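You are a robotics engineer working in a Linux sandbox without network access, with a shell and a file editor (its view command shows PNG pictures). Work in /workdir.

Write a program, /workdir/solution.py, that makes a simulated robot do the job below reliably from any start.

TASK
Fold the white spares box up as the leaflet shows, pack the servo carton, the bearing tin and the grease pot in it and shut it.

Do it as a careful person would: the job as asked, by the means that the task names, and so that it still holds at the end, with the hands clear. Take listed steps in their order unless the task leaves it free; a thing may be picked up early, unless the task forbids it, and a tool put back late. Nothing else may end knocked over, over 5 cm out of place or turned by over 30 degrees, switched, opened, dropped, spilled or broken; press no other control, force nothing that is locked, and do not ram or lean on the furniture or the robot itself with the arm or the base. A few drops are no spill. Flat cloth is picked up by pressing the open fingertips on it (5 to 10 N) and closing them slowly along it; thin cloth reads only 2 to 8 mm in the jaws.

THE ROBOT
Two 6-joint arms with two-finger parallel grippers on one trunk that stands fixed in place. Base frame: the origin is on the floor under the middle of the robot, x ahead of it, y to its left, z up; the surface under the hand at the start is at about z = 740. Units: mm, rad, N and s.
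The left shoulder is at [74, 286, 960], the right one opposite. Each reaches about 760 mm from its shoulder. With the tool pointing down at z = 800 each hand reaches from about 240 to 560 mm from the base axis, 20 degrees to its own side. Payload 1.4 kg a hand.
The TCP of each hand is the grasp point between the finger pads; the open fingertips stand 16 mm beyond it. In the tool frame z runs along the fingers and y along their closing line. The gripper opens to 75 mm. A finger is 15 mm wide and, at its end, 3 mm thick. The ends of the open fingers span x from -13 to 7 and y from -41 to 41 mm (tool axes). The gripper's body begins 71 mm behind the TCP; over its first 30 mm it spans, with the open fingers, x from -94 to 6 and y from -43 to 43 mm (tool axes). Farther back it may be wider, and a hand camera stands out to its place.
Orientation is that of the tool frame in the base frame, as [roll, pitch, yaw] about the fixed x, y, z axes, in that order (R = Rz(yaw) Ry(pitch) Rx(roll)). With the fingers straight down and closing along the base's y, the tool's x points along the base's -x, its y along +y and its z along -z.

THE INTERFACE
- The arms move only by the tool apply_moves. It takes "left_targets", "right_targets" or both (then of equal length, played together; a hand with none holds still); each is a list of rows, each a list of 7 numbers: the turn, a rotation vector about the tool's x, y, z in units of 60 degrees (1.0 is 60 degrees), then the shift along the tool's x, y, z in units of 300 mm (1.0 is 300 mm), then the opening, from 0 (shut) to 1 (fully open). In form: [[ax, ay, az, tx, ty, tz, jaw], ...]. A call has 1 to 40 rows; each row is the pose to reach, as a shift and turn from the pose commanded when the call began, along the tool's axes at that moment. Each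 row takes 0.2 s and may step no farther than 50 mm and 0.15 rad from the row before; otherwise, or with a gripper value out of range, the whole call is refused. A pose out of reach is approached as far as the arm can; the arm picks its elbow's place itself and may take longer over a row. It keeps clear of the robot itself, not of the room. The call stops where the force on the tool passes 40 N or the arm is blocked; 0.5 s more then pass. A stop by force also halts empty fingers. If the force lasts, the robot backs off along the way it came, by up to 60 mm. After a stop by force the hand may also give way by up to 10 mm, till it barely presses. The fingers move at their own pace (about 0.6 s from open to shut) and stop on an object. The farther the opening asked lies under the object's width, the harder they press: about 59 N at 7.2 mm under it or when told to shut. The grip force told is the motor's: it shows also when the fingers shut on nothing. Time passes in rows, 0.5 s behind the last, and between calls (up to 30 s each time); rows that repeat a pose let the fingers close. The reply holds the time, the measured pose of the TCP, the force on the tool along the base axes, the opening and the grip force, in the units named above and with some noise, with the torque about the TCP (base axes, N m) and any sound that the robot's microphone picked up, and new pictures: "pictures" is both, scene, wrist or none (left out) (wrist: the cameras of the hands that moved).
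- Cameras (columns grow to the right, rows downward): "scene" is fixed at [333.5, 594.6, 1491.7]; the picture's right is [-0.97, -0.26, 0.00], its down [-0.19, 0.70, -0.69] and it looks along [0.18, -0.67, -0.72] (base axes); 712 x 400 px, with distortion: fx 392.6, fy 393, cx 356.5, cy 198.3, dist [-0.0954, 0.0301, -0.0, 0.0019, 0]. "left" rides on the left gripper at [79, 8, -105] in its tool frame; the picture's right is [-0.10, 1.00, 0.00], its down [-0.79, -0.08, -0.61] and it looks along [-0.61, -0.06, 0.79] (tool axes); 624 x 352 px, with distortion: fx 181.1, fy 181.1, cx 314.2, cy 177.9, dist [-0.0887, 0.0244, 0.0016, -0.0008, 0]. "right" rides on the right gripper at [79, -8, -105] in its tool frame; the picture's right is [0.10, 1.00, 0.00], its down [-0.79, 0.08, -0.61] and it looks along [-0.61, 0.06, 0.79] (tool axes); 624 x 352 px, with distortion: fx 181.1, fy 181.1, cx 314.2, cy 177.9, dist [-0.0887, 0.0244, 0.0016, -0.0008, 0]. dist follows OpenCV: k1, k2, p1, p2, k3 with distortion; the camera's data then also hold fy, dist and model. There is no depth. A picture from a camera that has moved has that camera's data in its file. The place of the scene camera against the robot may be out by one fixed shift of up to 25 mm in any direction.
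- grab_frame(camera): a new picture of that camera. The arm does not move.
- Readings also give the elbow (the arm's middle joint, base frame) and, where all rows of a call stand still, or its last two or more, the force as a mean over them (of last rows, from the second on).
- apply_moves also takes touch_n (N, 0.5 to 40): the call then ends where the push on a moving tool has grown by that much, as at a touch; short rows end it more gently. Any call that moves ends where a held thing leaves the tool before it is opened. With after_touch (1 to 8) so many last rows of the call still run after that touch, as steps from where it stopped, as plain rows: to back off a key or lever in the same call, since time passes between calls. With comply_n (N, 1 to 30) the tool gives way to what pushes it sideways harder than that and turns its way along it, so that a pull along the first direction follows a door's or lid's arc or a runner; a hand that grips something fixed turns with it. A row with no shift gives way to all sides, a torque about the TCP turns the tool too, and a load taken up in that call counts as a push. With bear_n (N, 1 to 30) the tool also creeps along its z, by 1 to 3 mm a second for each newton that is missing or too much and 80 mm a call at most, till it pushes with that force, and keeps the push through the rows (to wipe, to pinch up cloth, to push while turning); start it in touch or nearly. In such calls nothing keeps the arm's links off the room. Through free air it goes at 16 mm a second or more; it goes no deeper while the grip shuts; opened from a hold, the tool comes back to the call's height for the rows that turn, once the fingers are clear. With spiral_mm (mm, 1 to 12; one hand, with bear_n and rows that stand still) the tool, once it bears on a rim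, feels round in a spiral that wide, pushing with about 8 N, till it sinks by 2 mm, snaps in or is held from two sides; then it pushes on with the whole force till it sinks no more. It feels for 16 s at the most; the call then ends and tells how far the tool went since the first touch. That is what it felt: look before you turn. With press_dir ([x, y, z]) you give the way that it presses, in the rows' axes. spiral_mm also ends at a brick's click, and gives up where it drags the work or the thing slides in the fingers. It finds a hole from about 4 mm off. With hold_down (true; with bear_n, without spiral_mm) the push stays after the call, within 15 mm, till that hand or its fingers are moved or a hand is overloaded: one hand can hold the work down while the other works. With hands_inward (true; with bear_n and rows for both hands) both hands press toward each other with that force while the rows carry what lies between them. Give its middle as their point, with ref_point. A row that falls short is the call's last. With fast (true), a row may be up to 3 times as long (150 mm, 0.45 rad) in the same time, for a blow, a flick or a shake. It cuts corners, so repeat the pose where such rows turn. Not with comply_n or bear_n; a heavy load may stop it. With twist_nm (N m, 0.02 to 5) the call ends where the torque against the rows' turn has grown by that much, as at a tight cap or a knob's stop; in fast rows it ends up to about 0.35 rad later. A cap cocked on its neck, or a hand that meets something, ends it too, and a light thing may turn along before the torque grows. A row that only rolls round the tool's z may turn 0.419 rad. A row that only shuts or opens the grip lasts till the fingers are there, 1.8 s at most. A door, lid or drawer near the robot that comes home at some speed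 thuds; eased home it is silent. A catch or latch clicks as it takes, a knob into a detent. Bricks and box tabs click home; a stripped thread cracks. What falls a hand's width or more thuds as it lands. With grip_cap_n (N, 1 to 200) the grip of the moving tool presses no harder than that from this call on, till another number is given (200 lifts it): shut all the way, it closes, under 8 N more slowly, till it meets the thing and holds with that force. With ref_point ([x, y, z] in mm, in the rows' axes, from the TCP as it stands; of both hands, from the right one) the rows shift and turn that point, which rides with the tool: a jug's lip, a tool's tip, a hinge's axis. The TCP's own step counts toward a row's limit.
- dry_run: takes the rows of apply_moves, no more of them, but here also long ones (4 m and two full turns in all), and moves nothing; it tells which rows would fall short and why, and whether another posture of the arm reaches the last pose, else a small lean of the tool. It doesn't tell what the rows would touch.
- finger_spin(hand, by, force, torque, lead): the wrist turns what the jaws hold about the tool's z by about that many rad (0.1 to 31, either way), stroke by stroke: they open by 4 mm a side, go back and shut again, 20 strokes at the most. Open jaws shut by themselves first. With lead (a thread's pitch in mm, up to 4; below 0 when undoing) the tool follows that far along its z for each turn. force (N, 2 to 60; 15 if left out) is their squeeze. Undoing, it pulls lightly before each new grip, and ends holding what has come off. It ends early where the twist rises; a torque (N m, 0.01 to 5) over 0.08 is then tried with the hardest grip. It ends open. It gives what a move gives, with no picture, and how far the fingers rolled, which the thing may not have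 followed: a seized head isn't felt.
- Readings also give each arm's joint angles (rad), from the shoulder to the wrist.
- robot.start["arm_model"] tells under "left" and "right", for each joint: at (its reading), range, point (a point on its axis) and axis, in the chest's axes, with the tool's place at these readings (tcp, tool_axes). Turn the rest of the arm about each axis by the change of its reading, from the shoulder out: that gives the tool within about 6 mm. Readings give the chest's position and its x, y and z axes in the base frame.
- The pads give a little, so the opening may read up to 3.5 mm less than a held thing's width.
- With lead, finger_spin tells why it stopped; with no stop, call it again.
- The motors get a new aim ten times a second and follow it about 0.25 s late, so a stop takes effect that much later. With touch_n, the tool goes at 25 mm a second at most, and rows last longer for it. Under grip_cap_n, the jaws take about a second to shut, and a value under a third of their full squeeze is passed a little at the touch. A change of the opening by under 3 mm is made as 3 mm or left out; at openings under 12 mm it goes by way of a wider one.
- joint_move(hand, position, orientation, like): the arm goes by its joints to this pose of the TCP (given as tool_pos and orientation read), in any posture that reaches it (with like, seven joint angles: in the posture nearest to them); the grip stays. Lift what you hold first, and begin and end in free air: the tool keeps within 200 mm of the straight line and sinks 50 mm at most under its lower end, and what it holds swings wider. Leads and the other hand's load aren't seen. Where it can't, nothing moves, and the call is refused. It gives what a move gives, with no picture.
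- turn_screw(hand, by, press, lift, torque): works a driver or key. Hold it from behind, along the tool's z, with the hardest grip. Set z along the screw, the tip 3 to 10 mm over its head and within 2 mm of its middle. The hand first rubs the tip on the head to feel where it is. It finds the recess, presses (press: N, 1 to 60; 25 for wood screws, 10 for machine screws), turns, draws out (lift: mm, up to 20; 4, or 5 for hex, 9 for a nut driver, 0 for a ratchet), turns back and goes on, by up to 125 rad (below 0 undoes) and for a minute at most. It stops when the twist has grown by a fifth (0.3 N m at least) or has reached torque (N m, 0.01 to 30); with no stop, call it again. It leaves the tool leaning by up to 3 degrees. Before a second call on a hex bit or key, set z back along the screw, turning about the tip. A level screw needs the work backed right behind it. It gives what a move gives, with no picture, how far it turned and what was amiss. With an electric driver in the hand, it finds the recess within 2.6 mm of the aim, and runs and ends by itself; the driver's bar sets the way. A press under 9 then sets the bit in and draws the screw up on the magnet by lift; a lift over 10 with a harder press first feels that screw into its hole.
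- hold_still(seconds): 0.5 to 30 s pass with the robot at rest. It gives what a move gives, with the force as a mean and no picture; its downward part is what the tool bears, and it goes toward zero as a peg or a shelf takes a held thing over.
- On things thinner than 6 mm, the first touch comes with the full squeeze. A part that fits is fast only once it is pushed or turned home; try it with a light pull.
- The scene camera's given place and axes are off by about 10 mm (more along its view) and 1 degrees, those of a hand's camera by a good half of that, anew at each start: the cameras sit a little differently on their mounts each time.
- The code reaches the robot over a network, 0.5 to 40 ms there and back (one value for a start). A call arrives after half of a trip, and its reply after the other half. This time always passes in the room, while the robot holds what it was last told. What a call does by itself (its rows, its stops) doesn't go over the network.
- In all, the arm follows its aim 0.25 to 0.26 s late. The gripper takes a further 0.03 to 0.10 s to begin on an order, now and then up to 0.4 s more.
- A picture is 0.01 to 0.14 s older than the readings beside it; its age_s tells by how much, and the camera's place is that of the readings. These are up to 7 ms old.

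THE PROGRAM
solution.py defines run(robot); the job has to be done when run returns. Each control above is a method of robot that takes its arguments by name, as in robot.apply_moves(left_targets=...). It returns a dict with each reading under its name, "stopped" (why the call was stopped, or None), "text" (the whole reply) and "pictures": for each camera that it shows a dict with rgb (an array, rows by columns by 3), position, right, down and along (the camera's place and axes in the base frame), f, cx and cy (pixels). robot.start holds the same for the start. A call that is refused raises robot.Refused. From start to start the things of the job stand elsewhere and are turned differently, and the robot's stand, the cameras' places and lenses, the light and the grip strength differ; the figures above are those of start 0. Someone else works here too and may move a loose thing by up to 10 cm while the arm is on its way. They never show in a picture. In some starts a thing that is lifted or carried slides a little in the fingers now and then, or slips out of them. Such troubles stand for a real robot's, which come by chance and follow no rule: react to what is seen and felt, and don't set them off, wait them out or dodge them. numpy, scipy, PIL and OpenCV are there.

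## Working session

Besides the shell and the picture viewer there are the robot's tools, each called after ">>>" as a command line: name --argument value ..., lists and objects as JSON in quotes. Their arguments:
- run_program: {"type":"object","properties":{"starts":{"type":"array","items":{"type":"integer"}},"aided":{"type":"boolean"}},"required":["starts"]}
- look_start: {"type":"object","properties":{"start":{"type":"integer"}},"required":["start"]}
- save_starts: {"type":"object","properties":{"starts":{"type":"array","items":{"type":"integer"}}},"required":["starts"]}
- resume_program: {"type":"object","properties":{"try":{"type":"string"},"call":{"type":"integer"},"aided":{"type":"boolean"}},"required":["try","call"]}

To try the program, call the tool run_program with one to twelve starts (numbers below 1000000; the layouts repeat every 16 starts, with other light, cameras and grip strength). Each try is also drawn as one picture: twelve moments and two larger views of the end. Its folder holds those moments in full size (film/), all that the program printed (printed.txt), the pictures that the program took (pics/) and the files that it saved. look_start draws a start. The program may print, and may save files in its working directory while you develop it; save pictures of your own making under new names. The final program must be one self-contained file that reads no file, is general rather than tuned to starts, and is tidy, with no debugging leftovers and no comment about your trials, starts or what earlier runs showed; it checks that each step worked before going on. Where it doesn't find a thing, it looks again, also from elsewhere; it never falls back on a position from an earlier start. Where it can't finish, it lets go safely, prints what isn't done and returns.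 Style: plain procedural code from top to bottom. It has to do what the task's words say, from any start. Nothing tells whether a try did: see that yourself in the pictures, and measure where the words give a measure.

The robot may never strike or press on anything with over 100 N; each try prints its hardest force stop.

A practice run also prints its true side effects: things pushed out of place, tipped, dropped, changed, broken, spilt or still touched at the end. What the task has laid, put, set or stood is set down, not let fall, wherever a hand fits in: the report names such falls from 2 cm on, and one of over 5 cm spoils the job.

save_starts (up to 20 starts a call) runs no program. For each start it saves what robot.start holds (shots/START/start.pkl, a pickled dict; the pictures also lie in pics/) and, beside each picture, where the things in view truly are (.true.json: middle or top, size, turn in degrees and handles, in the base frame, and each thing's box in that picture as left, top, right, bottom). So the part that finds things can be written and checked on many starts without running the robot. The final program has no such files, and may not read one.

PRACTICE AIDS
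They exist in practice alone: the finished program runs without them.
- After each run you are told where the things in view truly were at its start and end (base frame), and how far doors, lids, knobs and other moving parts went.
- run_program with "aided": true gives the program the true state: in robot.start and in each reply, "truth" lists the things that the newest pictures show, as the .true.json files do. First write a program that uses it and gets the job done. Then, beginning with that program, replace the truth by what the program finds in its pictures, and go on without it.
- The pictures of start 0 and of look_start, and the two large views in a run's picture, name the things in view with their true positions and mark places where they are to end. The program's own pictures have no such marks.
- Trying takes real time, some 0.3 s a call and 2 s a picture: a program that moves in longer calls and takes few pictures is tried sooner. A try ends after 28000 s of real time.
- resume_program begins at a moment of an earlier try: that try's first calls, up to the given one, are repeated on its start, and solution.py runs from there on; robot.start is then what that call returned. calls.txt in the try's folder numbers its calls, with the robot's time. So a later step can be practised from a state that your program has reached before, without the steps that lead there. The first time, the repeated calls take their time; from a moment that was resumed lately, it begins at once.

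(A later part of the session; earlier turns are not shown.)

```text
truly, at the start (base frame, mm): white spares box middle [337.0, 188.0, 741.0], turned -174.0 degrees; servo carton middle [273.0, -190.0, 750.0], turned -175.0 degrees; white spares box inside top [337.0, 186.0, 743.0], turned -174.0 degrees; bearing tin middle [467.0, -204.0, 749.0], turned 70.0 degrees; grease pot middle [190.0, -85.0, 750.0], turned 11.0 degrees; white spares box back wall middle [348.0, 89.0, 741.0], turned to -0.0 degrees (shut 90.0, open 0.0); white spares box right back ear middle [231.0, 76.0, 741.0], turned to 0.0 degrees (shut 90.0, open 0.0); white spares box right side middle [220.0, 175.0, 741.0], turned to 0.0 degrees (shut 90.0, open 0.0); white spares box lid middle [358.0, -5.0, 741.0], turned to 0.0 degrees (shut 90.0, open 0.0); white spares box left back ear middle [464.0, 103.0, 741.0], turned to 0.0 degrees (shut 90.0, open 0.0); white spares box right lid wing middle [253.0, -20.0, 741.0], turned to 0.0 degrees (shut 90.0, open 0.0); white spares box left side middle [453.0, 201.0, 741.0], turned to 0.0 degrees (shut 90.0, open 0.0); white spares box front wall middle [325.0, 287.0, 741.0], turned to -0.0 degrees (shut 90.0, open 0.0); white spares box right front ear middle [209.0, 274.0, 741.0], turned to -0.0 degrees (shut 90.0, open 0.0); white spares box wall top middle [322.0, 316.0, 741.0], turned to -0.0 degrees (shut 90.0, open 0.0); white spares box left lid wing middle [464.0, 4.0, 741.0], turned to 0.0 degrees (shut 90.0, open 0.0)
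truly, at the end (base frame, mm): white spares box left side middle [440.0, 101.0, 767.0], turned to 90.0 degrees (shut 90.0, open 0.0); white spares box right side middle [438.0, -82.0, 767.0], turned to 90.0 degrees (shut 90.0, open 0.0); white spares box right front ear middle [368.0, -52.0, 767.0], turned to 89.6 degrees (shut 90.0, open 0.0); white spares box wall top middle [368.0, 10.0, 793.0], turned to 84.0 degrees (shut 90.0, open 0.0); white spares box front wall middle [365.0, 10.0, 767.0], turned to 89.5 degrees (shut 90.0, open 0.0); white spares box inner wall middle [372.0, 10.0, 768.0], turned to 95.2 degrees (shut 90.0, open 0.0); white spares box lid middle [444.0, 9.0, 789.0], turned to 92.4 degrees (shut 90.0, open 0.0); leaflet middle [632.0, 115.0, 873.0], turned -91.0 degrees; taped cardboard box middle [710.0, -320.0, 800.0], turned -94.0 degrees; white spares box back wall middle [513.0, 8.0, 767.0], turned to 90.7 degrees (shut 90.0, open 0.0)
truly, parts that move: white spares box back wall turns from 90 (shut) to 0 (open) degrees: -0 at the start, -0.1 to 90.7 on the way, 90.7 at the end; white spares box right back ear turns from 90 (shut) to 0 (open) degrees: 0 at the start, -20.8 to 172 on the way, 97.8 at the end; white spares box right side turns from 90 (shut) to 0 (open) degrees: 0 at the start, 0 to 143.7 on the way, 90 at the end; white spares box lid turns from 90 (shut) to 0 (open) degrees: 0 at the start, -0.2 to 92.4 on the way, 92.4 at the end; white spares box left back ear turns from 90 (shut) to 0 (open) degrees: 0 at the start, -10.2 to 172 on the way, 97.6 at the end; white spares box right lid wing turns from 90 (shut) to 0 (open) degrees: 0 at the start, -0.4 to 91.5 on the way, 88 at the end; white spares box left side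 turns from 90 (shut) to 0 (open) degrees: 0 at the start, 0 to 139.5 on the way, 90 at the end; white spares box front wall turns from 90 (shut) to 0 (open) degrees: -0 at the start, -0.2 to 90.5 on the way, 89.5 at the end

start 95: the program ran to its end; ended at 1059 s after 649 calls; force stops 0; side effects: none; picture: runs/076_start95/film.png
truly, at the start (base frame, mm): white spares box middle [308.0, 181.0, 741.0], turned 18.0 degrees; servo carton middle [425.0, -84.0, 750.0], turned 88.0 degrees; white spares box inside top [307.0, 183.0, 743.0], turned 18.0 degrees; bearing tin middle [365.0, -207.0, 749.0], turned 128.0 degrees; grease pot middle [451.0, -208.0, 750.0], turned 78.0 degrees; white spares box right side middle [419.0, 217.0, 741.0], turned to 0.0 degrees (shut 90.0, open 0.0); white spares box front wall middle [338.0, 86.0, 741.0], turned to -0.0 degrees (shut 90.0, open 0.0); white spares box right front ear middle [450.0, 122.0, 741.0], turned to -0.0 degrees (shut 90.0, open 0.0); white spares box wall top middle [347.0, 59.0, 741.0], turned to -0.0 degrees (shut 90.0, open 0.0); white spares box back wall middle [277.0, 276.0, 741.0], turned to -0.0 degrees (shut 90.0, open 0.0); white spares box right back ear middle [388.0, 311.0, 741.0], turned to 0.0 degrees (shut 90.0, open 0.0); white spares box inner wall middle [356.0, 32.0, 741.0], turned to -0.0 degrees (shut 90.0, open 0.0); white spares box left side middle [196.0, 145.0, 741.0], turned to 0.0 degrees (shut 90.0, open 0.0); white spares box left front ear middle [227.0, 50.0, 741.0], turned to -0.0 degrees (shut 90.0, open 0.0); white spares box left back ear middle [166.0, 239.0, 741.0], turned to 0.0 degrees (shut 90.0, open 0.0); white spares box lid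 middle [248.0, 366.0, 741.0], turned to -0.0 degrees (shut 90.0, open 0.0)
truly, at the end (base frame, mm): white spares box middle [437.0, -15.0, 741.0], turned -93.0 degrees; white spares box right side middle [433.0, -107.0, 767.0], turned to 90.0 degrees (shut 90.0, open 0.0); white spares box left side middle [442.0, 76.0, 767.0], turned to 90.0 degrees (shut 90.0, open 0.0); white spares box left lid wing middle [444.0, 72.0, 769.0], turned to 88.0 degrees (shut 90.0, open 0.0); leaflet middle [649.0, 170.0, 873.0], turned -92.0 degrees; white spares box wall top middle [366.0, -12.0, 793.0], turned to 82.3 degrees (shut 90.0, open 0.0); white spares box front wall middle [363.0, -11.0, 767.0], turned to 89.5 degrees (shut 90.0, open 0.0); white spares box inner wall middle [370.0, -12.0, 768.0], turned to 96.9 degrees (shut 90.0, open 0.0); white spares box lid middle [442.0, -15.0, 789.0], turned to 92.5 degrees (shut 90.0, open 0.0); white spares box back wall middle [511.0, -19.0, 767.0], turned to 90.7 degrees (shut 90.0, open 0.0)
truly, parts that move: white spares box right side turns from 90 (shut) to 0 (open) degrees: 0 at the start, 0 to 139.1 on the way, 90 at the end; white spares box front wall turns from 90 (shut) to 0 (open) degrees: -0 at the start, -0.4 to 90.5 on the way, 89.5 at the end; white spares box right front ear turns from 90 (shut) to 0 (open) degrees: -0 at the start, -9.3 to 149.8 on the way, 89.6 at the end; white spares box wall top turns from 90 (shut) to 0 (open) degrees: -0 at the start, -0.1 to 97.3 on the way, 82.3 at the end; white spares box back wall turns from 90 (shut) to 0 (open) degrees: -0 at the start, -0.1 to 90.7 on the way, 90.7 at the end; white spares box right back ear turns from 90 (shut) to 0 (open) degrees: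 0 at the start, -9.2 to 172 on the way, 98 at the end; white spares box inner wall turns from 90 (shut) to 0 (open) degrees: -0 at the start, -0.1 to 108.6 on the way, 96.9 at the end; white spares box left side turns from 90 (shut) to 0 (open) degrees: 0 at the start, 0 to 137.5 on the way, 90 at the end

start 111: the program ran to its end; ended at 1055 s after 639 calls; force stops 0; side effects: none; picture: runs/076_start111/film.png
truly, at the start (base frame, mm): white spares box middle [308.0, 181.0, 741.0], turned 18.0 degrees; servo carton middle [425.0, -84.0, 750.0], turned 88.0 degrees; white spares box inside top [307.0, 183.0, 743.0], turned 18.0 degrees; bearing tin middle [365.0, -207.0, 749.0], turned 128.0 degrees; grease pot middle [451.0, -208.0, 750.0], turned 78.0 degrees; white spares box left front ear middle [227.0, 50.0, 741.0], turned to -0.0 degrees (shut 90.0, open 0.0); white spares box front wall middle [338.0, 86.0, 741.0], turned to -0.0 degrees (shut 90.0, open 0.0); white spares box left side middle [196.0, 145.0, 741.0], turned to 0.0 degrees (shut 90.0, open 0.0); white spares box inner wall middle [356.0, 32.0, 741.0], turned to -0.0 degrees (shut 90.0, open 0.0); white spares box wall top middle [347.0, 59.0, 741.0], turned to -0.0 degrees (shut 90.0, open 0.0); white spares box left back ear middle [166.0, 239.0, 741.0], turned to 0.0 degrees (shut 90.0, open 0.0); white spares box back wall middle [277.0, 276.0, 741.0], turned to -0.0 degrees (shut 90.0, open 0.0); white spares box right front ear middle [450.0, 122.0, 741.0], turned to -0.0 degrees (shut 90.0, open 0.0); white spares box right side middle [419.0, 217.0, 741.0], turned to 0.0 degrees (shut 90.0, open 0.0); white spares box right back ear middle [388.0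, 311.0, 741.0], turned to 0.0 degrees (shut 90.0, open 0.0); white spares box left lid wing middle [146.0, 336.0, 741.0], turned to 0.0 degrees (shut 90.0, open 0.0)
truly, at the end (base frame, mm): white spares box middle [431.0, -21.0, 741.0], turned -94.0 degrees; white spares box right side middle [425.0, -112.0, 767.0], turned to 90.1 degrees (shut 90.0, open 0.0); white spares box left side middle [436.0, 70.0, 767.0], turned to 90.1 degrees (shut 90.0, open 0.0); white spares box wall top middle [360.0, -17.0, 793.0], turned to 82.2 degrees (shut 90.0, open 0.0); leaflet middle [650.0, 169.0, 873.0], turned -91.0 degrees; white spares box inner wall middle [363.0, -17.0, 768.0], turned to 96.9 degrees (shut 90.0, open 0.0); white spares box front wall middle [356.0, -16.0, 767.0], turned to 89.5 degrees (shut 90.0, open 0.0); white spares box lid middle [435.0, -21.0, 789.0], turned to 92.4 degrees (shut 90.0, open 0.0); white spares box back wall middle [504.0, -26.0, 767.0], turned to 90.8 degrees (shut 90.0, open 0.0)
truly, parts that move: white spares box left front ear turns from 90 (shut) to 0 (open) degrees: -0 at the start, -14.7 to 147 on the way, 89.6 at the end; white spares box front wall turns from 90 (shut) to 0 (open) degrees: -0 at the start, -0.3 to 91.1 on the way, 89.5 at the end; white spares box left side turns from 90 (shut) to 0 (open) degrees: 0 at the start, 0 to 141.7 on the way, 90.1 at the end; white spares box inner wall turns from 90 (shut) to 0 (open) degrees: -0 at the start, -0 to 108.4 on the way, 96.9 at the end; white spares box wall top turns from 90 (shut) to 0 (open) degrees: -0 at the start, -0.1 to 95.5 on the way, 82.2 at the end; white spares box left back ear turns from 90 (shut) to 0 (open) degrees: 0 at the start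, -14.7 to 172 on the way, 99.7 at the end; white spares box back wall turns from 90 (shut) to 0 (open) degrees: -0 at the start, -0.1 to 90.8 on the way, 90.8 at the end; white spares box right front ear turns from 90 (shut) to 0 (open) degrees: -0 at the start, -7.3 to 147.8 on the way, 89.6 at the end

start 91: the program ran to its end; ended at 1093 s after 651 calls; force stops 1, the hardest at 40 N; side effects: none; picture: runs/076_start91/film.png
truly, at the start (base frame, mm): white spares box middle [417.0, 243.0, 741.0], turned 165.0 degrees; servo carton middle [337.0, -155.0, 750.0], turned 55.0 degrees; white spares box inside top [416.0, 242.0, 743.0], turned 165.0 degrees; bearing tin middle [254.0, -87.0, 749.0], turned 87.0 degrees; grease pot middle [475.0, -170.0, 750.0], turned -22.0 degrees; white spares box lid flap middle [342.0, -31.0, 741.0], turned to 0.0 degrees (shut 90.0, open 0.0); white spares box right lid wing middle [262.0, 81.0, 741.0], turned to 0.0 degrees (shut 90.0, open 0.0); white spares box lid middle [366.0, 56.0, 741.0], turned to 0.0 degrees (shut 90.0, open 0.0); white spares box right back ear middle [278.0, 178.0, 741.0], turned to 0.0 degrees (shut 90.0, open 0.0); white spares box back wall middle [390.0, 147.0, 741.0], turned to -0.0 degrees (shut 90.0, open 0.0); white spares box right side middle [304.0, 274.0, 741.0], turned to 0.0 degrees (shut 90.0, open 0.0); white spares box left lid wing middle [468.0, 25.0, 741.0], turned to 0.0 degrees (shut 90.0, open 0.0); white spares box right front ear middle [330.0, 371.0, 741.0], turned to -0.0 degrees (shut 90.0, open 0.0); white spares box left back ear middle [504.0, 117.0, 741.0], turned to 0.0 degrees (shut 90.0, open 0.0); white spares box front wall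 middle [443.0, 340.0, 741.0], turned to -0.0 degrees (shut 90.0, open 0.0); white spares box left side middle [530.0, 213.0, 741.0], turned to 0.0 degrees (shut 90.0, open 0.0)
truly, at the end (base frame, mm): white spares box left side middle [435.0, 100.0, 767.0], turned to 89.8 degrees (shut 90.0, open 0.0); white spares box left lid wing middle [437.0, 96.0, 769.0], turned to 88.0 degrees (shut 90.0, open 0.0); white spares box right side middle [435.0, -83.0, 767.0], turned to 89.9 degrees (shut 90.0, open 0.0); white spares box wall top middle [364.0, 8.0, 793.0], turned to 82.6 degrees (shut 90.0, open 0.0); white spares box inner wall middle [368.0, 8.0, 768.0], turned to 96.5 degrees (shut 90.0, open 0.0); white spares box front wall middle [361.0, 8.0, 767.0], turned to 89.5 degrees (shut 90.0, open 0.0); white spares box lid middle [439.0, 8.0, 789.0], turned to 92.3 degrees (shut 90.0, open 0.0); white spares box back wall middle [509.0, 9.0, 767.0], turned to 90.6 degrees (shut 90.0, open 0.0); leaflet middle [709.0, 102.0, 873.0], turned -108.0 degrees
truly, parts that move: white spares box lid flap turns from 90 (shut) to 0 (open) degrees: 0 at the start, 0 to 167.2 on the way, 98.2 at the end; white spares box right lid wing turns from 90 (shut) to 0 (open) degrees: 0 at the start, 0 to 96.1 on the way, 88 at the end; white spares box lid turns from 90 (shut) to 0 (open) degrees: 0 at the start, -0.4 to 92.3 on the way, 92.3 at the end; white spares box right back ear turns from 90 (shut) to 0 (open) degrees: 0 at the start, -10.8 to 172 on the way, 96 at the end; white spares box back wall turns from 90 (shut) to 0 (open) degrees: -0 at the start, -0.3 to 90.6 on the way, 90.6 at the end; white spares box right side turns from 90 (shut) to 0 (open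) degrees: 0 at the start, 0 to 139.8 on the way, 89.9 at the end; white spares box left lid wing turns from 90 (shut) to 0 (open) degrees: 0 at the start, 0 to 92.7 on the way, 88 at the end; white spares box right front ear turns from 90 (shut) to 0 (open) degrees: -0 at the start, -10.9 to 144.6 on the way, 89.6 at the end

start 72: the program ran to its end; ended at 1096 s after 684 calls; force stops 1, the hardest at 40 N; side effects: none; picture: runs/076_start72/film.png
truly, at the start (base frame, mm): white spares box middle [400.0, 97.0, 741.0], turned 35.0 degrees; servo carton middle [304.0, -236.0, 750.0], turned -103.0 degrees; white spares box inside top [399.0, 98.0, 743.0], turned 35.0 degrees; bearing tin middle [241.0, -132.0, 749.0], turned -80.0 degrees; grease pot middle [447.0, -189.0, 750.0], turned 170.0 degrees; white spares box left side middle [304.0, 30.0, 741.0], turned to 0.0 degrees (shut 90.0, open 0.0); white spares box left back ear middle [247.0, 112.0, 741.0], turned to 0.0 degrees (shut 90.0, open 0.0); white spares box back wall middle [343.0, 179.0, 741.0], turned to -0.0 degrees (shut 90.0, open 0.0); white spares box left front ear middle [361.0, -52.0, 741.0], turned to -0.0 degrees (shut 90.0, open 0.0); white spares box left lid wing middle [200.0, 198.0, 741.0], turned to 0.0 degrees (shut 90.0, open 0.0); white spares box front wall middle [457.0, 15.0, 741.0], turned to -0.0 degrees (shut 90.0, open 0.0); white spares box lid middle [289.0, 256.0, 741.0], turned to -0.0 degrees (shut 90.0, open 0.0); white spares box wall top middle [473.0, -9.0, 741.0], turned to -0.0 degrees (shut 90.0, open 0.0); white spares box inner wall middle [489.0, -32.0, 741.0], turned to -0.0 degrees (shut 90.0, open 0.0); white spares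 box right side middle [496.0, 163.0, 741.0], turned to -0.0 degrees (shut 90.0, open 0.0); white spares box right back ear middle [440.0, 245.0, 741.0], turned to 0.0 degrees (shut 90.0, open 0.0)
truly, at the end (base frame, mm): white spares box middle [462.0, -24.0, 741.0], turned -97.0 degrees; white spares box right side middle [451.0, -114.0, 767.0], turned to 90.0 degrees (shut 90.0, open 0.0); white spares box left side middle [472.0, 67.0, 767.0], turned to 90.0 degrees (shut 90.0, open 0.0); white spares box wall top middle [391.0, -15.0, 793.0], turned to 82.3 degrees (shut 90.0, open 0.0); white spares box inner wall middle [395.0, -16.0, 768.0], turned to 96.9 degrees (shut 90.0, open 0.0); white spares box front wall middle [388.0, -15.0, 767.0], turned to 89.5 degrees (shut 90.0, open 0.0); white spares box lid flap middle [404.0, -17.0, 764.0], turned to 102.4 degrees (shut 90.0, open 0.0); white spares box lid middle [466.0, -24.0, 789.0], turned to 92.6 degrees (shut 90.0, open 0.0); white spares box back wall middle [535.0, -32.0, 767.0], turned to 90.7 degrees (shut 90.0, open 0.0); leaflet middle [738.0, 145.0, 873.0], turned -89.0 degrees
truly, parts that move: white spares box left side turns from 90 (shut) to 0 (open) degrees: 0 at the start, 0 to 138.7 on the way, 90 at the end; white spares box left back ear turns from 90 (shut) to 0 (open) degrees: 0 at the start, -8.4 to 172 on the way, 97.3 at the end; white spares box back wall turns from 90 (shut) to 0 (open) degrees: -0 at the start, -0.1 to 90.7 on the way, 90.7 at the end; white spares box left front ear turns from 90 (shut) to 0 (open) degrees: -0 at the start, -8.4 to 150.3 on the way, 89.6 at the end; white spares box left lid wing turns from 90 (shut) to 0 (open) degrees: 0 at the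 start, -0.2 to 90.8 on the way, 88 at the end; white spares box front wall turns from 90 (shut) to 0 (open) degrees: -0 at the start, -0.3 to 91.1 on the way, 89.5 at the end; white spares box lid turns from 90 (shut) to 0 (open) degrees: -0 at the start, -0.5 to 92.6 on the way, 92.6 at the end; white spares box wall top turns from 90 (shut) to 0 (open) degrees: -0 at the start, -0.1 to 101.3 on the way, 82.3 at the end

start 74: the program ran to its end; ended at 1001 s after 621 calls; force stops 0; side effects: none; picture: runs/076_start74/film.png
truly, at the start (base frame, mm): white spares box middle [320.0, 136.0, 741.0], turned 31.0 degrees; servo carton middle [342.0, -252.0, 750.0], turned -135.0 degrees; white spares box inside top [320.0, 138.0, 743.0], turned 31.0 degrees; bearing tin middle [257.0, -127.0, 749.0], turned -80.0 degrees; grease pot middle [465.0, -140.0, 750.0], turned -166.0 degrees; white spares box back wall middle [269.0, 222.0, 741.0], turned to -0.0 degrees (shut 90.0, open 0.0); white spares box left side middle [220.0, 76.0, 741.0], turned to 0.0 degrees (shut 90.0, open 0.0); white spares box front wall middle [372.0, 51.0, 741.0], turned to -0.0 degrees (shut 90.0, open 0.0); white spares box right side middle [421.0, 197.0, 741.0], turned to -0.0 degrees (shut 90.0, open 0.0); white spares box left back ear middle [169.0, 160.0, 741.0], turned to 0.0 degrees (shut 90.0, open 0.0); white spares box wall top middle [387.0, 27.0, 741.0], turned to -0.0 degrees (shut 90.0, open 0.0); white spares box right back ear middle [369.0, 282.0, 741.0], turned to 0.0 degrees (shut 90.0, open 0.0); white spares box left front ear middle [272.0, -10.0, 741.0], turned to -0.0 degrees (shut 90.0, open 0.0); white spares box right front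 ear middle [472.0, 112.0, 741.0], turned to -0.0 degrees (shut 90.0, open 0.0); white spares box inner wall middle [402.0, 2.0, 741.0], turned to -0.0 degrees (shut 90.0, open 0.0); white spares box lid middle [219.0, 302.0, 741.0], turned to -0.0 degrees (shut 90.0, open 0.0)
truly, at the end (base frame, mm): white spares box middle [432.0, -15.0, 741.0], turned -93.0 degrees; white spares box right side middle [427.0, -106.0, 767.0], turned to 90.1 degrees (shut 90.0, open 0.0); white spares box left side middle [437.0, 77.0, 767.0], turned to 90.1 degrees (shut 90.0, open 0.0); white spares box wall top middle [361.0, -11.0, 793.0], turned to 80.7 degrees (shut 90.0, open 0.0); white spares box inner wall middle [365.0, -11.0, 768.0], turned to 98.4 degrees (shut 90.0, open 0.0); white spares box front wall middle [358.0, -10.0, 767.0], turned to 89.5 degrees (shut 90.0, open 0.0); white spares box lid middle [436.0, -15.0, 789.0], turned to 92.4 degrees (shut 90.0, open 0.0); leaflet middle [687.0, 205.0, 873.0], turned -96.0 degrees; white spares box back wall middle [506.0, -19.0, 767.0], turned to 90.8 degrees (shut 90.0, open 0.0)
truly, parts that move: white spares box back wall turns from 90 (shut) to 0 (open) degrees: -0 at the start, -0.6 to 90.8 on the way, 90.8 at the end; white spares box left side turns from 90 (shut) to 0 (open) degrees: 0 at the start, 0 to 138.9 on the way, 90.1 at the end; white spares box front wall turns from 90 (shut) to 0 (open) degrees: -0 at the start, -0.2 to 90.5 on the way, 89.5 at the end; white spares box right side turns from 90 (shut) to 0 (open) degrees: -0 at the start, -0 to 140.3 on the way, 90.1 at the end; white spares box left back ear turns from 90 (shut) to 0 (open) degrees: 0 at the start, -8.9 to 172 on the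 way, 99.7 at the end; white spares box wall top turns from 90 (shut) to 0 (open) degrees: -0 at the start, -0.1 to 93.6 on the way, 80.7 at the end; white spares box right back ear turns from 90 (shut) to 0 (open) degrees: 0 at the start, -11.8 to 172 on the way, 99.6 at the end; white spares box left front ear turns from 90 (shut) to 0 (open) degrees: -0 at the start, -8.9 to 146.8 on the way, 89.6 at the end

start 76: the program ran to its end; ended at 988 s after 605 calls; force stops 0; side effects: none; picture: runs/076_start76/film.png
truly, at the start (base frame, mm): white spares box middle [438.0, 121.0, 741.0], turned -4.0 degrees; servo carton middle [333.0, -188.0, 750.0], turned 3.0 degrees; white spares box inside top [438.0, 123.0, 743.0], turned -4.0 degrees; bearing tin middle [474.0, -195.0, 749.0], turned 97.0 degrees; grease pot middle [477.0, -122.0, 750.0], turned -127.0 degrees; white spares box left side middle [321.0, 129.0, 741.0], turned to 0.0 degrees (shut 90.0, open 0.0); white spares box left front ear middle [314.0, 29.0, 741.0], turned to -0.0 degrees (shut 90.0, open 0.0); white spares box left back ear middle [328.0, 228.0, 741.0], turned to 0.0 degrees (shut 90.0, open 0.0); white spares box inner wall middle [427.0, -36.0, 741.0], turned to -0.0 degrees (shut 90.0, open 0.0); white spares box wall top middle [429.0, -7.0, 741.0], turned to -0.0 degrees (shut 90.0, open 0.0); white spares box front wall middle [431.0, 21.0, 741.0], turned to -0.0 degrees (shut 90.0, open 0.0); white spares box back wall middle [445.0, 220.0, 741.0], turned to -0.0 degrees (shut 90.0, open 0.0); white spares box left lid wing middle [345.0, 325.0, 741.0], turned to 0.0 degrees (shut 90.0, open 0.0); white spares box lid middle [451.0, 315.0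, 741.0], turned to 0.0 degrees (shut 90.0, open 0.0); white spares box right side middle [554.0, 113.0, 741.0], turned to 0.0 degrees (shut 90.0, open 0.0); white spares box right front ear middle [547.0, 13.0, 741.0], turned to -0.0 degrees (shut 90.0, open 0.0)
truly, at the end (base frame, mm): white spares box middle [431.0, -6.0, 741.0], turned -93.0 degrees; white spares box right side middle [427.0, -98.0, 767.0], turned to 90.1 degrees (shut 90.0, open 0.0); white spares box left side middle [435.0, 85.0, 767.0], turned to 90.1 degrees (shut 90.0, open 0.0); white spares box wall top middle [360.0, -3.0, 793.0], turned to 81.2 degrees (shut 90.0, open 0.0); white spares box inner wall middle [364.0, -3.0, 768.0], turned to 97.9 degrees (shut 90.0, open 0.0); white spares box front wall middle [356.0, -3.0, 767.0], turned to 89.5 degrees (shut 90.0, open 0.0); white spares box lid middle [435.0, -7.0, 789.0], turned to 92.4 degrees (shut 90.0, open 0.0); white spares box back wall middle [504.0, -10.0, 767.0], turned to 90.8 degrees (shut 90.0, open 0.0)
truly, parts that move: white spares box left side turns from 90 (shut) to 0 (open) degrees: 0 at the start, 0 to 138.2 on the way, 90.1 at the end; white spares box left front ear turns from 90 (shut) to 0 (open) degrees: -0 at the start, -7.4 to 145.3 on the way, 89.6 at the end; white spares box left back ear turns from 90 (shut) to 0 (open) degrees: 0 at the start, -7.4 to 172 on the way, 99.3 at the end; white spares box inner wall turns from 90 (shut) to 0 (open) degrees: -0 at the start, -0 to 108.4 on the way, 97.9 at the end; white spares box wall top turns from 90 (shut) to 0 (open) degrees: -0 at the start, -0.1 to 96.2 on the way, 81.2 at the end; white spares box front wall turns from 90 (shut) to 0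 (open) degrees: -0 at the start, -0.5 to 90.9 on the way, 89.5 at the end; white spares box back wall turns from 90 (shut) to 0 (open) degrees: -0 at the start, -0.1 to 90.8 on the way, 90.8 at the end; white spares box left lid wing turns from 90 (shut) to 0 (open) degrees: 0 at the start, -0.9 to 90.9 on the way, 88 at the end

start 77: the program ran to its end; ended at 1036 s after 627 calls; force stops 0; side effects: none; picture: runs/076_start77/film.png
truly, at the start (base frame, mm): white spares box middle [455.0, 145.0, 741.0], turned 32.0 degrees; servo carton middle [309.0, -126.0, 750.0], turned 170.0 degrees; white spares box inside top [454.0, 146.0, 743.0], turned 32.0 degrees; bearing tin middle [441.0, -116.0, 749.0], turned -53.0 degrees; grease pot middle [563.0, -260.0, 750.0], turned -136.0 degrees; white spares box left back ear middle [303.0, 166.0, 741.0], turned to 0.0 degrees (shut 90.0, open 0.0); white spares box left side middle [356.0, 82.0, 741.0], turned to 0.0 degrees (shut 90.0, open 0.0); white spares box left lid wing middle [259.0, 254.0, 741.0], turned to 0.0 degrees (shut 90.0, open 0.0); white spares box back wall middle [401.0, 229.0, 741.0], turned to -0.0 degrees (shut 90.0, open 0.0); white spares box left front ear middle [409.0, -2.0, 741.0], turned to -0.0 degrees (shut 90.0, open 0.0); white spares box lid middle [350.0, 309.0, 741.0], turned to -0.0 degrees (shut 90.0, open 0.0); white spares box front wall middle [508.0, 61.0, 741.0], turned to -0.0 degrees (shut 90.0, open 0.0); white spares box wall top middle [524.0, 36.0, 741.0], turned to -0.0 degrees (shut 90.0, open 0.0); white spares box right back ear middle [500.0, 291.0, 741.0], turned to 0.0 degrees (shut 90.0, open 0.0); white spares box lid flap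 middle [302.0, 385.0, 741.0], turned to 0.0 degrees (shut 90.0, open 0.0); white spares box inner wall middle [539.0, 12.0, 741.0], turned to -0.0 degrees (shut 90.0, open 0.0)
truly, at the end (base frame, mm): white spares box middle [436.0, -13.0, 741.0], turned -94.0 degrees; white spares box right side middle [430.0, -105.0, 767.0], turned to 90.1 degrees (shut 90.0, open 0.0); white spares box left side middle [443.0, 78.0, 767.0], turned to 90.1 degrees (shut 90.0, open 0.0); white spares box wall top middle [365.0, -8.0, 793.0], turned to 79.9 degrees (shut 90.0, open 0.0); white spares box inner wall middle [369.0, -8.0, 769.0], turned to 99.2 degrees (shut 90.0, open 0.0); white spares box front wall middle [362.0, -8.0, 767.0], turned to 89.5 degrees (shut 90.0, open 0.0); white spares box lid flap middle [377.0, -9.0, 764.0], turned to 101.0 degrees (shut 90.0, open 0.0); white spares box lid middle [441.0, -14.0, 789.0], turned to 92.4 degrees (shut 90.0, open 0.0); white spares box back wall middle [510.0, -19.0, 767.0], turned to 90.8 degrees (shut 90.0, open 0.0)
truly, parts that move: white spares box left back ear turns from 90 (shut) to 0 (open) degrees: 0 at the start, -5.1 to 172 on the way, 99.6 at the end; white spares box left side turns from 90 (shut) to 0 (open) degrees: 0 at the start, 0 to 137.1 on the way, 90.1 at the end; white spares box left lid wing turns from 90 (shut) to 0 (open) degrees: 0 at the start, 0 to 94.6 on the way, 88 at the end; white spares box back wall turns from 90 (shut) to 0 (open) degrees: -0 at the start, -0.3 to 90.8 on the way, 90.8 at the end; white spares box left front ear turns from 90 (shut) to 0 (open) degrees: -0 at the start, -5.2 to 148.7 on the way, 89.6 at the end; white spares box lid turns from 90 (shut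) to 0 (open) degrees: -0 at the start, -0.4 to 92.4 on the way, 92.4 at the end; white spares box front wall turns from 90 (shut) to 0 (open) degrees: -0 at the start, -0.3 to 90.9 on the way, 89.5 at the end; white spares box wall top turns from 90 (shut) to 0 (open) degrees: -0 at the start, -0.1 to 91.7 on the way, 79.9 at the end

start 82: the program ran to its end; ended at 1037 s after 644 calls; force stops 0; side effects: none; picture: runs/076_start82/film.png
truly, at the start (base frame, mm): white spares box middle [468.0, 12.0, 741.0], turned -21.0 degrees; servo carton middle [484.0, -246.0, 750.0], turned -7.0 degrees; white spares box inside top [468.0, 13.0, 743.0], turned -21.0 degrees; bearing tin middle [387.0, -313.0, 749.0], turned 52.0 degrees; grease pot middle [383.0, -173.0, 750.0], turned -117.0 degrees; white spares box left side middle [358.0, 53.0, 741.0], turned to 0.0 degrees (shut 90.0, open 0.0); white spares box left front ear middle [323.0, -41.0, 741.0], turned to -0.0 degrees (shut 90.0, open 0.0); white spares box inner wall middle [413.0, -135.0, 741.0], turned to -0.0 degrees (shut 90.0, open 0.0); white spares box left back ear middle [393.0, 146.0, 741.0], turned to 0.0 degrees (shut 90.0, open 0.0); white spares box wall top middle [423.0, -109.0, 741.0], turned to -0.0 degrees (shut 90.0, open 0.0); white spares box front wall middle [433.0, -82.0, 741.0], turned to -0.0 degrees (shut 90.0, open 0.0); white spares box right front ear middle [542.0, -123.0, 741.0], turned to -0.0 degrees (shut 90.0, open 0.0); white spares box back wall middle [503.0, 105.0, 741.0], turned to -0.0 degrees (shut 90.0, open 0.0); white spares box left lid wing middle [438.0, 234.0, 741.0], turned to 0.0 degrees (shut 90.0, open 0.0); white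 spares box lid middle [536.0, 194.0, 741.0], turned to 0.0 degrees (shut 90.0, open 0.0); white spares box right side middle [578.0, -29.0, 741.0], turned to 0.0 degrees (shut 90.0, open 0.0)
truly, at the end (base frame, mm): white spares box middle [445.0, -16.0, 741.0], turned -93.0 degrees; white spares box right side middle [441.0, -108.0, 767.0], turned to 90.1 degrees (shut 90.0, open 0.0); white spares box left side middle [450.0, 75.0, 767.0], turned to 90.1 degrees (shut 90.0, open 0.0); white spares box wall top middle [375.0, -13.0, 793.0], turned to 80.8 degrees (shut 90.0, open 0.0); white spares box front wall middle [371.0, -13.0, 767.0], turned to 89.5 degrees (shut 90.0, open 0.0); white spares box inner wall middle [378.0, -13.0, 768.0], turned to 98.3 degrees (shut 90.0, open 0.0); white spares box lid flap middle [386.0, -13.0, 764.0], turned to 100.6 degrees (shut 90.0, open 0.0); white spares box lid middle [450.0, -17.0, 789.0], turned to 92.3 degrees (shut 90.0, open 0.0); white spares box back wall middle [519.0, -20.0, 767.0], turned to 90.8 degrees (shut 90.0, open 0.0)
truly, parts that move: white spares box left side turns from 90 (shut) to 0 (open) degrees: 0 at the start, 0 to 136.3 on the way, 90.1 at the end; white spares box left front ear turns from 90 (shut) to 0 (open) degrees: -0 at the start, -3.5 to 149.6 on the way, 89.6 at the end; white spares box inner wall turns from 90 (shut) to 0 (open) degrees: -0 at the start, -0 to 109 on the way, 98.3 at the end; white spares box left back ear turns from 90 (shut) to 0 (open) degrees: 0 at the start, -3.4 to 172 on the way, 99.8 at the end; white spares box wall top turns from 90 (shut) to 0 (open) degrees: -0 at the start, -0.1 to 97.6 on the way, 80.8 at the end; white spares box front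 wall turns from 90 (shut) to 0 (open) degrees: -0 at the start, -0.7 to 91.2 on the way, 89.5 at the end; white spares box right front ear turns from 90 (shut) to 0 (open) degrees: -0 at the start, -7.8 to 152.7 on the way, 89.6 at the end; white spares box back wall turns from 90 (shut) to 0 (open) degrees: -0 at the start, -0.2 to 90.8 on the way, 90.8 at the end
```

```bash
cd /workdir && ./s.py 76 2>&1 | head -80; ls runs | tail -15
```

```text
== start67 read foldsidewall13 slidboxback foldsidewall-13 {T:row 9 left hand: force on tool passed its limit at 40 N fold_side, 1537, nip, 1469 } liftedgefron3 foldears1 foldears-1 raisfron creatopfron rollfronlock3 presbackears slidbox raisbackwall layliddown foldflap2 raislid turnbox2 packpart shutlid2 minmatch 0.54 END wall 1935 clock 1119 B=90 BE+=95 flap=102 F=89 I=96 lid=92 T=82 W+=88
== start72 read foldsidewall13 slidboxback foldsidewall-12 liftedgefron2 foldears1 foldears-1 raisfron2 {T:row 10 right hand: force on tool passed its limit at 40 N raise_front, 1635, move, 380 } creatopfron rollfronlock3 presbackears slidbox raisbackwall layliddown foldflap2 raislid turnbox2 packpart shutlid2 minmatch 0.49 END wall 1822 clock 1095 B=90 BE+=97 flap=102 F=89 I=96 lid=92 T=82 W+=88
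== start74 read foldsidewall12 slidboxback foldsidewall-12 liftedgefron2 foldears1 foldears-1 raisfron creatopfron rollfronlock2 presbackears slidbox raisbackwall layliddown foldflap2 raislid turnbox2 packpart shutlid2 minmatch 0.47 END wall 1720 clock 1001 B=90 BE+=99 flap=101 F=89 I=98 lid=92 T=80 W+=88
== start76 read foldsidewall13 slidboxback foldsidewall-12 liftedgefron2 foldears1 foldears-1 raisfron creatopfron rollfronlock2 presbackears slidbox raisbackwall layliddown foldflap2 raislid turnbox2 packpart shutlid2 minmatch 0.47 END wall 1698 clock 988 B=90 BE+=99 flap=100 F=89 I=97 lid=92 T=81 W+=88
== start77 read foldsidewall13 slidboxback foldsidewall-12 liftedgefron2 foldears1 foldears-1 raisfron creatopfron rollfronlock2 presbackears slidbox raisbackwall layliddown foldflap2 raislid turnbox2 packpart shutlid2 minmatch 0.50 END wall 1744 clock 1035 B=90 BE+=99 flap=101 F=89 I=99 lid=92 T=79 W+=88
== start82 read foldsidewall13 foldsidewall-12 liftedgefron2 foldears1 foldears-1 raisfron creatopfron rollfronlock2 presbackears slidbox raisbackwall layliddown foldflap2 raislid turnbox2 packpart shutlid2 minmatch 0.49 END wall 1758 clock 1037 B=90 BE+=99 flap=100 F=89 I=98 lid=92 T=80 W+=88
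== start91 read foldsidewall12 slidboxback foldsidewall-15 {T:row 9 left hand: force on tool passed its limit at 40 N fold_side, 1537, nip, 1469 } liftedgefron2 foldears1 foldears-1 raisfron creatopfron rollfronlock3 presbackears slidbox raisbackwall layliddown foldflap2 raislid turnbox2 packpart shutlid2 minmatch 0.50 END wall 1882 clock 1093 B=90 BE+=96 flap=98 F=89 I=96 lid=92 T=82 W+=88
== start95 read {T:fingers did not get servo carton put_aside, 1400, carry_part, 1347 } foldsidewall13 slidboxback foldsidewall-12 liftedgefron2 foldears1 foldears-1 raisfron creatopfron rollfronlock2 presbackears slidbox raisbackwall layliddown foldflap2 raislid turnbox2 packpart shutlid2 minmatch 0.54 END wall 1771 clock 1058 B=86 BE+=98 flap=101 F=89 I=96 lid=92 T=82 W+=88
== start99 read foldsidewall12 slidboxback foldsidewall-13 liftedgefron2 foldears1 foldears-1 raisfron creatopfron rollfronlock3 {t625 587/973 err -2,0,0 S+-6 BE-+9 S--9 FE+-12 I-81 T-35 FE--12 VIS! } presbackears slidbox raisbackwall layliddown foldflap2 raislid turnbox2 packpart shutlid2 minmatch 0.50 END wall 1907 clock 1113 B=90 BE+=95 flap=100 F=89 I=95 lid=92 T=83 W+=88
== start111 read foldsidewall12 slidboxback foldsidewall-12 liftedgefron2 foldears1 foldears-1 raisfron creatopfron rollfronlock3 presbackears slidbox raisbackwall layliddown foldflap2 raislid turnbox2 packpart shutlid2 minmatch 0.52 END wall 1776 clock 1055 B=90 BE+=99 flap=101 F=89 I=96 lid=92 T=82 W+=88
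== start131 {T:fingers did not get servo carton put_aside, 1400, carry_part, 1347 ; T:servo carton was not found get_ready, 2104, clear_table, 1407 } 0 obs EXC Trouble('the servo carton was not found') [('get_ready', 2104), ('clear_table', 1407), ('find_parts', 1286)] minmatch 9.00 END wall 234 clock 152 B=0 BE+=0 flap=0 F=0 I=0 lid=0 T=0 W+=0
== start147 read foldsidewall13 slidboxback foldsidewall-13 liftedgefron2 foldears1 foldears-1 raisfron creatopfron rollfronlock4 {t665 557/911 err -3,1,0 S+-6 S--5 FE+-14 T-34 I-83 FE--12 VIS! } presbackears slidbox raisbackwall layliddown foldflap2 raislid turnbox2 packpart shutlid2 minmatch 0.50 END wall 1951 clock 1143 B=90 BE+=97 flap=101 F=89 I=95 lid=92 T=84 W+=88
075_start67
075_start83
075_start99
076_start111
076_start131
076_start147
076_start67
076_start72
076_start74
076_start76
076_start77
076_start82
076_start91
076_start95
076_start99
```

```bash
cd /workdir && cat runs/076_start131/printed.txt | cut -c1-220 | head -150
```

```text
(no output)
```

```bash
cd /workdir && ls runs/076_start131 runs/076_start131/* | head -80; cut -c1-250 runs/076_start131/out.txt | head -120
```

```text
runs/076_start131/calls.txt
runs/076_start131/film.png
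runs/076_start131/log.pkl
runs/076_start131/out.txt
runs/076_start131/printed.txt
runs/076_start131/solution.py

runs/076_start131:
calls.txt
film
film.png
log.pkl
out.txt
pics
printed.txt
solution.py

runs/076_start131/film:
00_0s.png
01_9s.png
02_26s.png
03_39s.png
04_55s.png
05_66s.png
06_82s.png
07_95s.png
08_109s.png
09_123s.png
10_144s.png
11_152s.png

runs/076_start131/pics:
000_left.json
000_left.png
000_right.json
000_right.png
000_scene.json
000_scene.png
004_scene.json
004_scene.png
007_left.json
007_left.png
009_right.json
009_right.png
013_left.json
013_left.png
015_right.json
015_right.png
018_left.json
018_left.png
022_left.json
022_left.png
025_left.json
025_left.png
029_left.json
029_left.png
031_right.json
031_right.png
036_left.json
036_left.png
041_right.json
041_right.png
046_right.json
046_right.png
049_right.json
049_right.png
053_right.json
053_right.png
064_right.json
064_right.png
069_left.json
069_left.png
071_right.json
071_right.png
079_right.json
079_right.png
083_right.json
083_right.png
086_right.json
086_right.png
  measure s True 260 290 334,185,-173
plan 183,516 ['338,-30,160', '381,-30,164', '376,60,180', '367,0,270']
  mount right 2 -6,-2,4
  mount left 3 -3,-2,2
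  measure l True 270 288 324,192,-174
  measure r True 266 272 326,190,-173
  measure l False 142 142 323,187,-173
  measure r False 151 151 323,193,-173
gauge -14,5,1 at 323,193,-173
  seen bearing tin 454,-206 err -4,-8  e0.4
  seen grease pot 180,-85 err 1,-3  e0.9
  seen servo carton 263,-189 err -1,-3 0 e1.1
  seen bearing tin 453,-205 err -6,-7  e0.3
  grasp bearing tin 46.4 -0.5 -5,-1,-5
  seen servo carton 260,-187 err -3,-1 0 e1.3
  grasp servo carton 18.5 1.6 -1,0,-2
TROUBLE the fingers did not get the servo carton [('put_aside', 1400), ('carry_part', 1347)] | box=337,188,-174,0
  seen bearing tin 516,-269 err -7,-8  e0.4
  seen grease pot 180,-86 err 0,-3  e1.1
TROUBLE the servo carton was not found [('get_ready', 2104), ('clear_table', 1407)] | 
  measure s False 226 246 323,193,-173
plan 172,504 ['326,-30,160', '374,-30,166', '364,60,180', '364,0,270']
  mount left 2 -3,-3,2
  mount right 2 -5,-1,4
  measure l False 228 243 323,193,-173
  measure r False 248 255 323,193,-173
  measure l False 139 139 323,192,-173
  measure r False 149 149 323,193,-173
gauge -14,5,1 at 323,193,-173
  seen bearing tin 517,-267 err -5,-7  e0.5
  seen grease pot 180,-85 err 1,-3  e1.0
EXC Trouble('the servo carton was not found') [('get_ready', 2104), ('clear_table', 1407), ('find_parts', 1286)]
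at exc | 
DONE | 
END wall 234 cpu 9 clock 152 B=0 BE+=0 BE-=0 flap=0 F=0 FE+=0 FE-=0 I=0 lid=0 S+=0 S-=0 T=0 W+=0 W-=0
```

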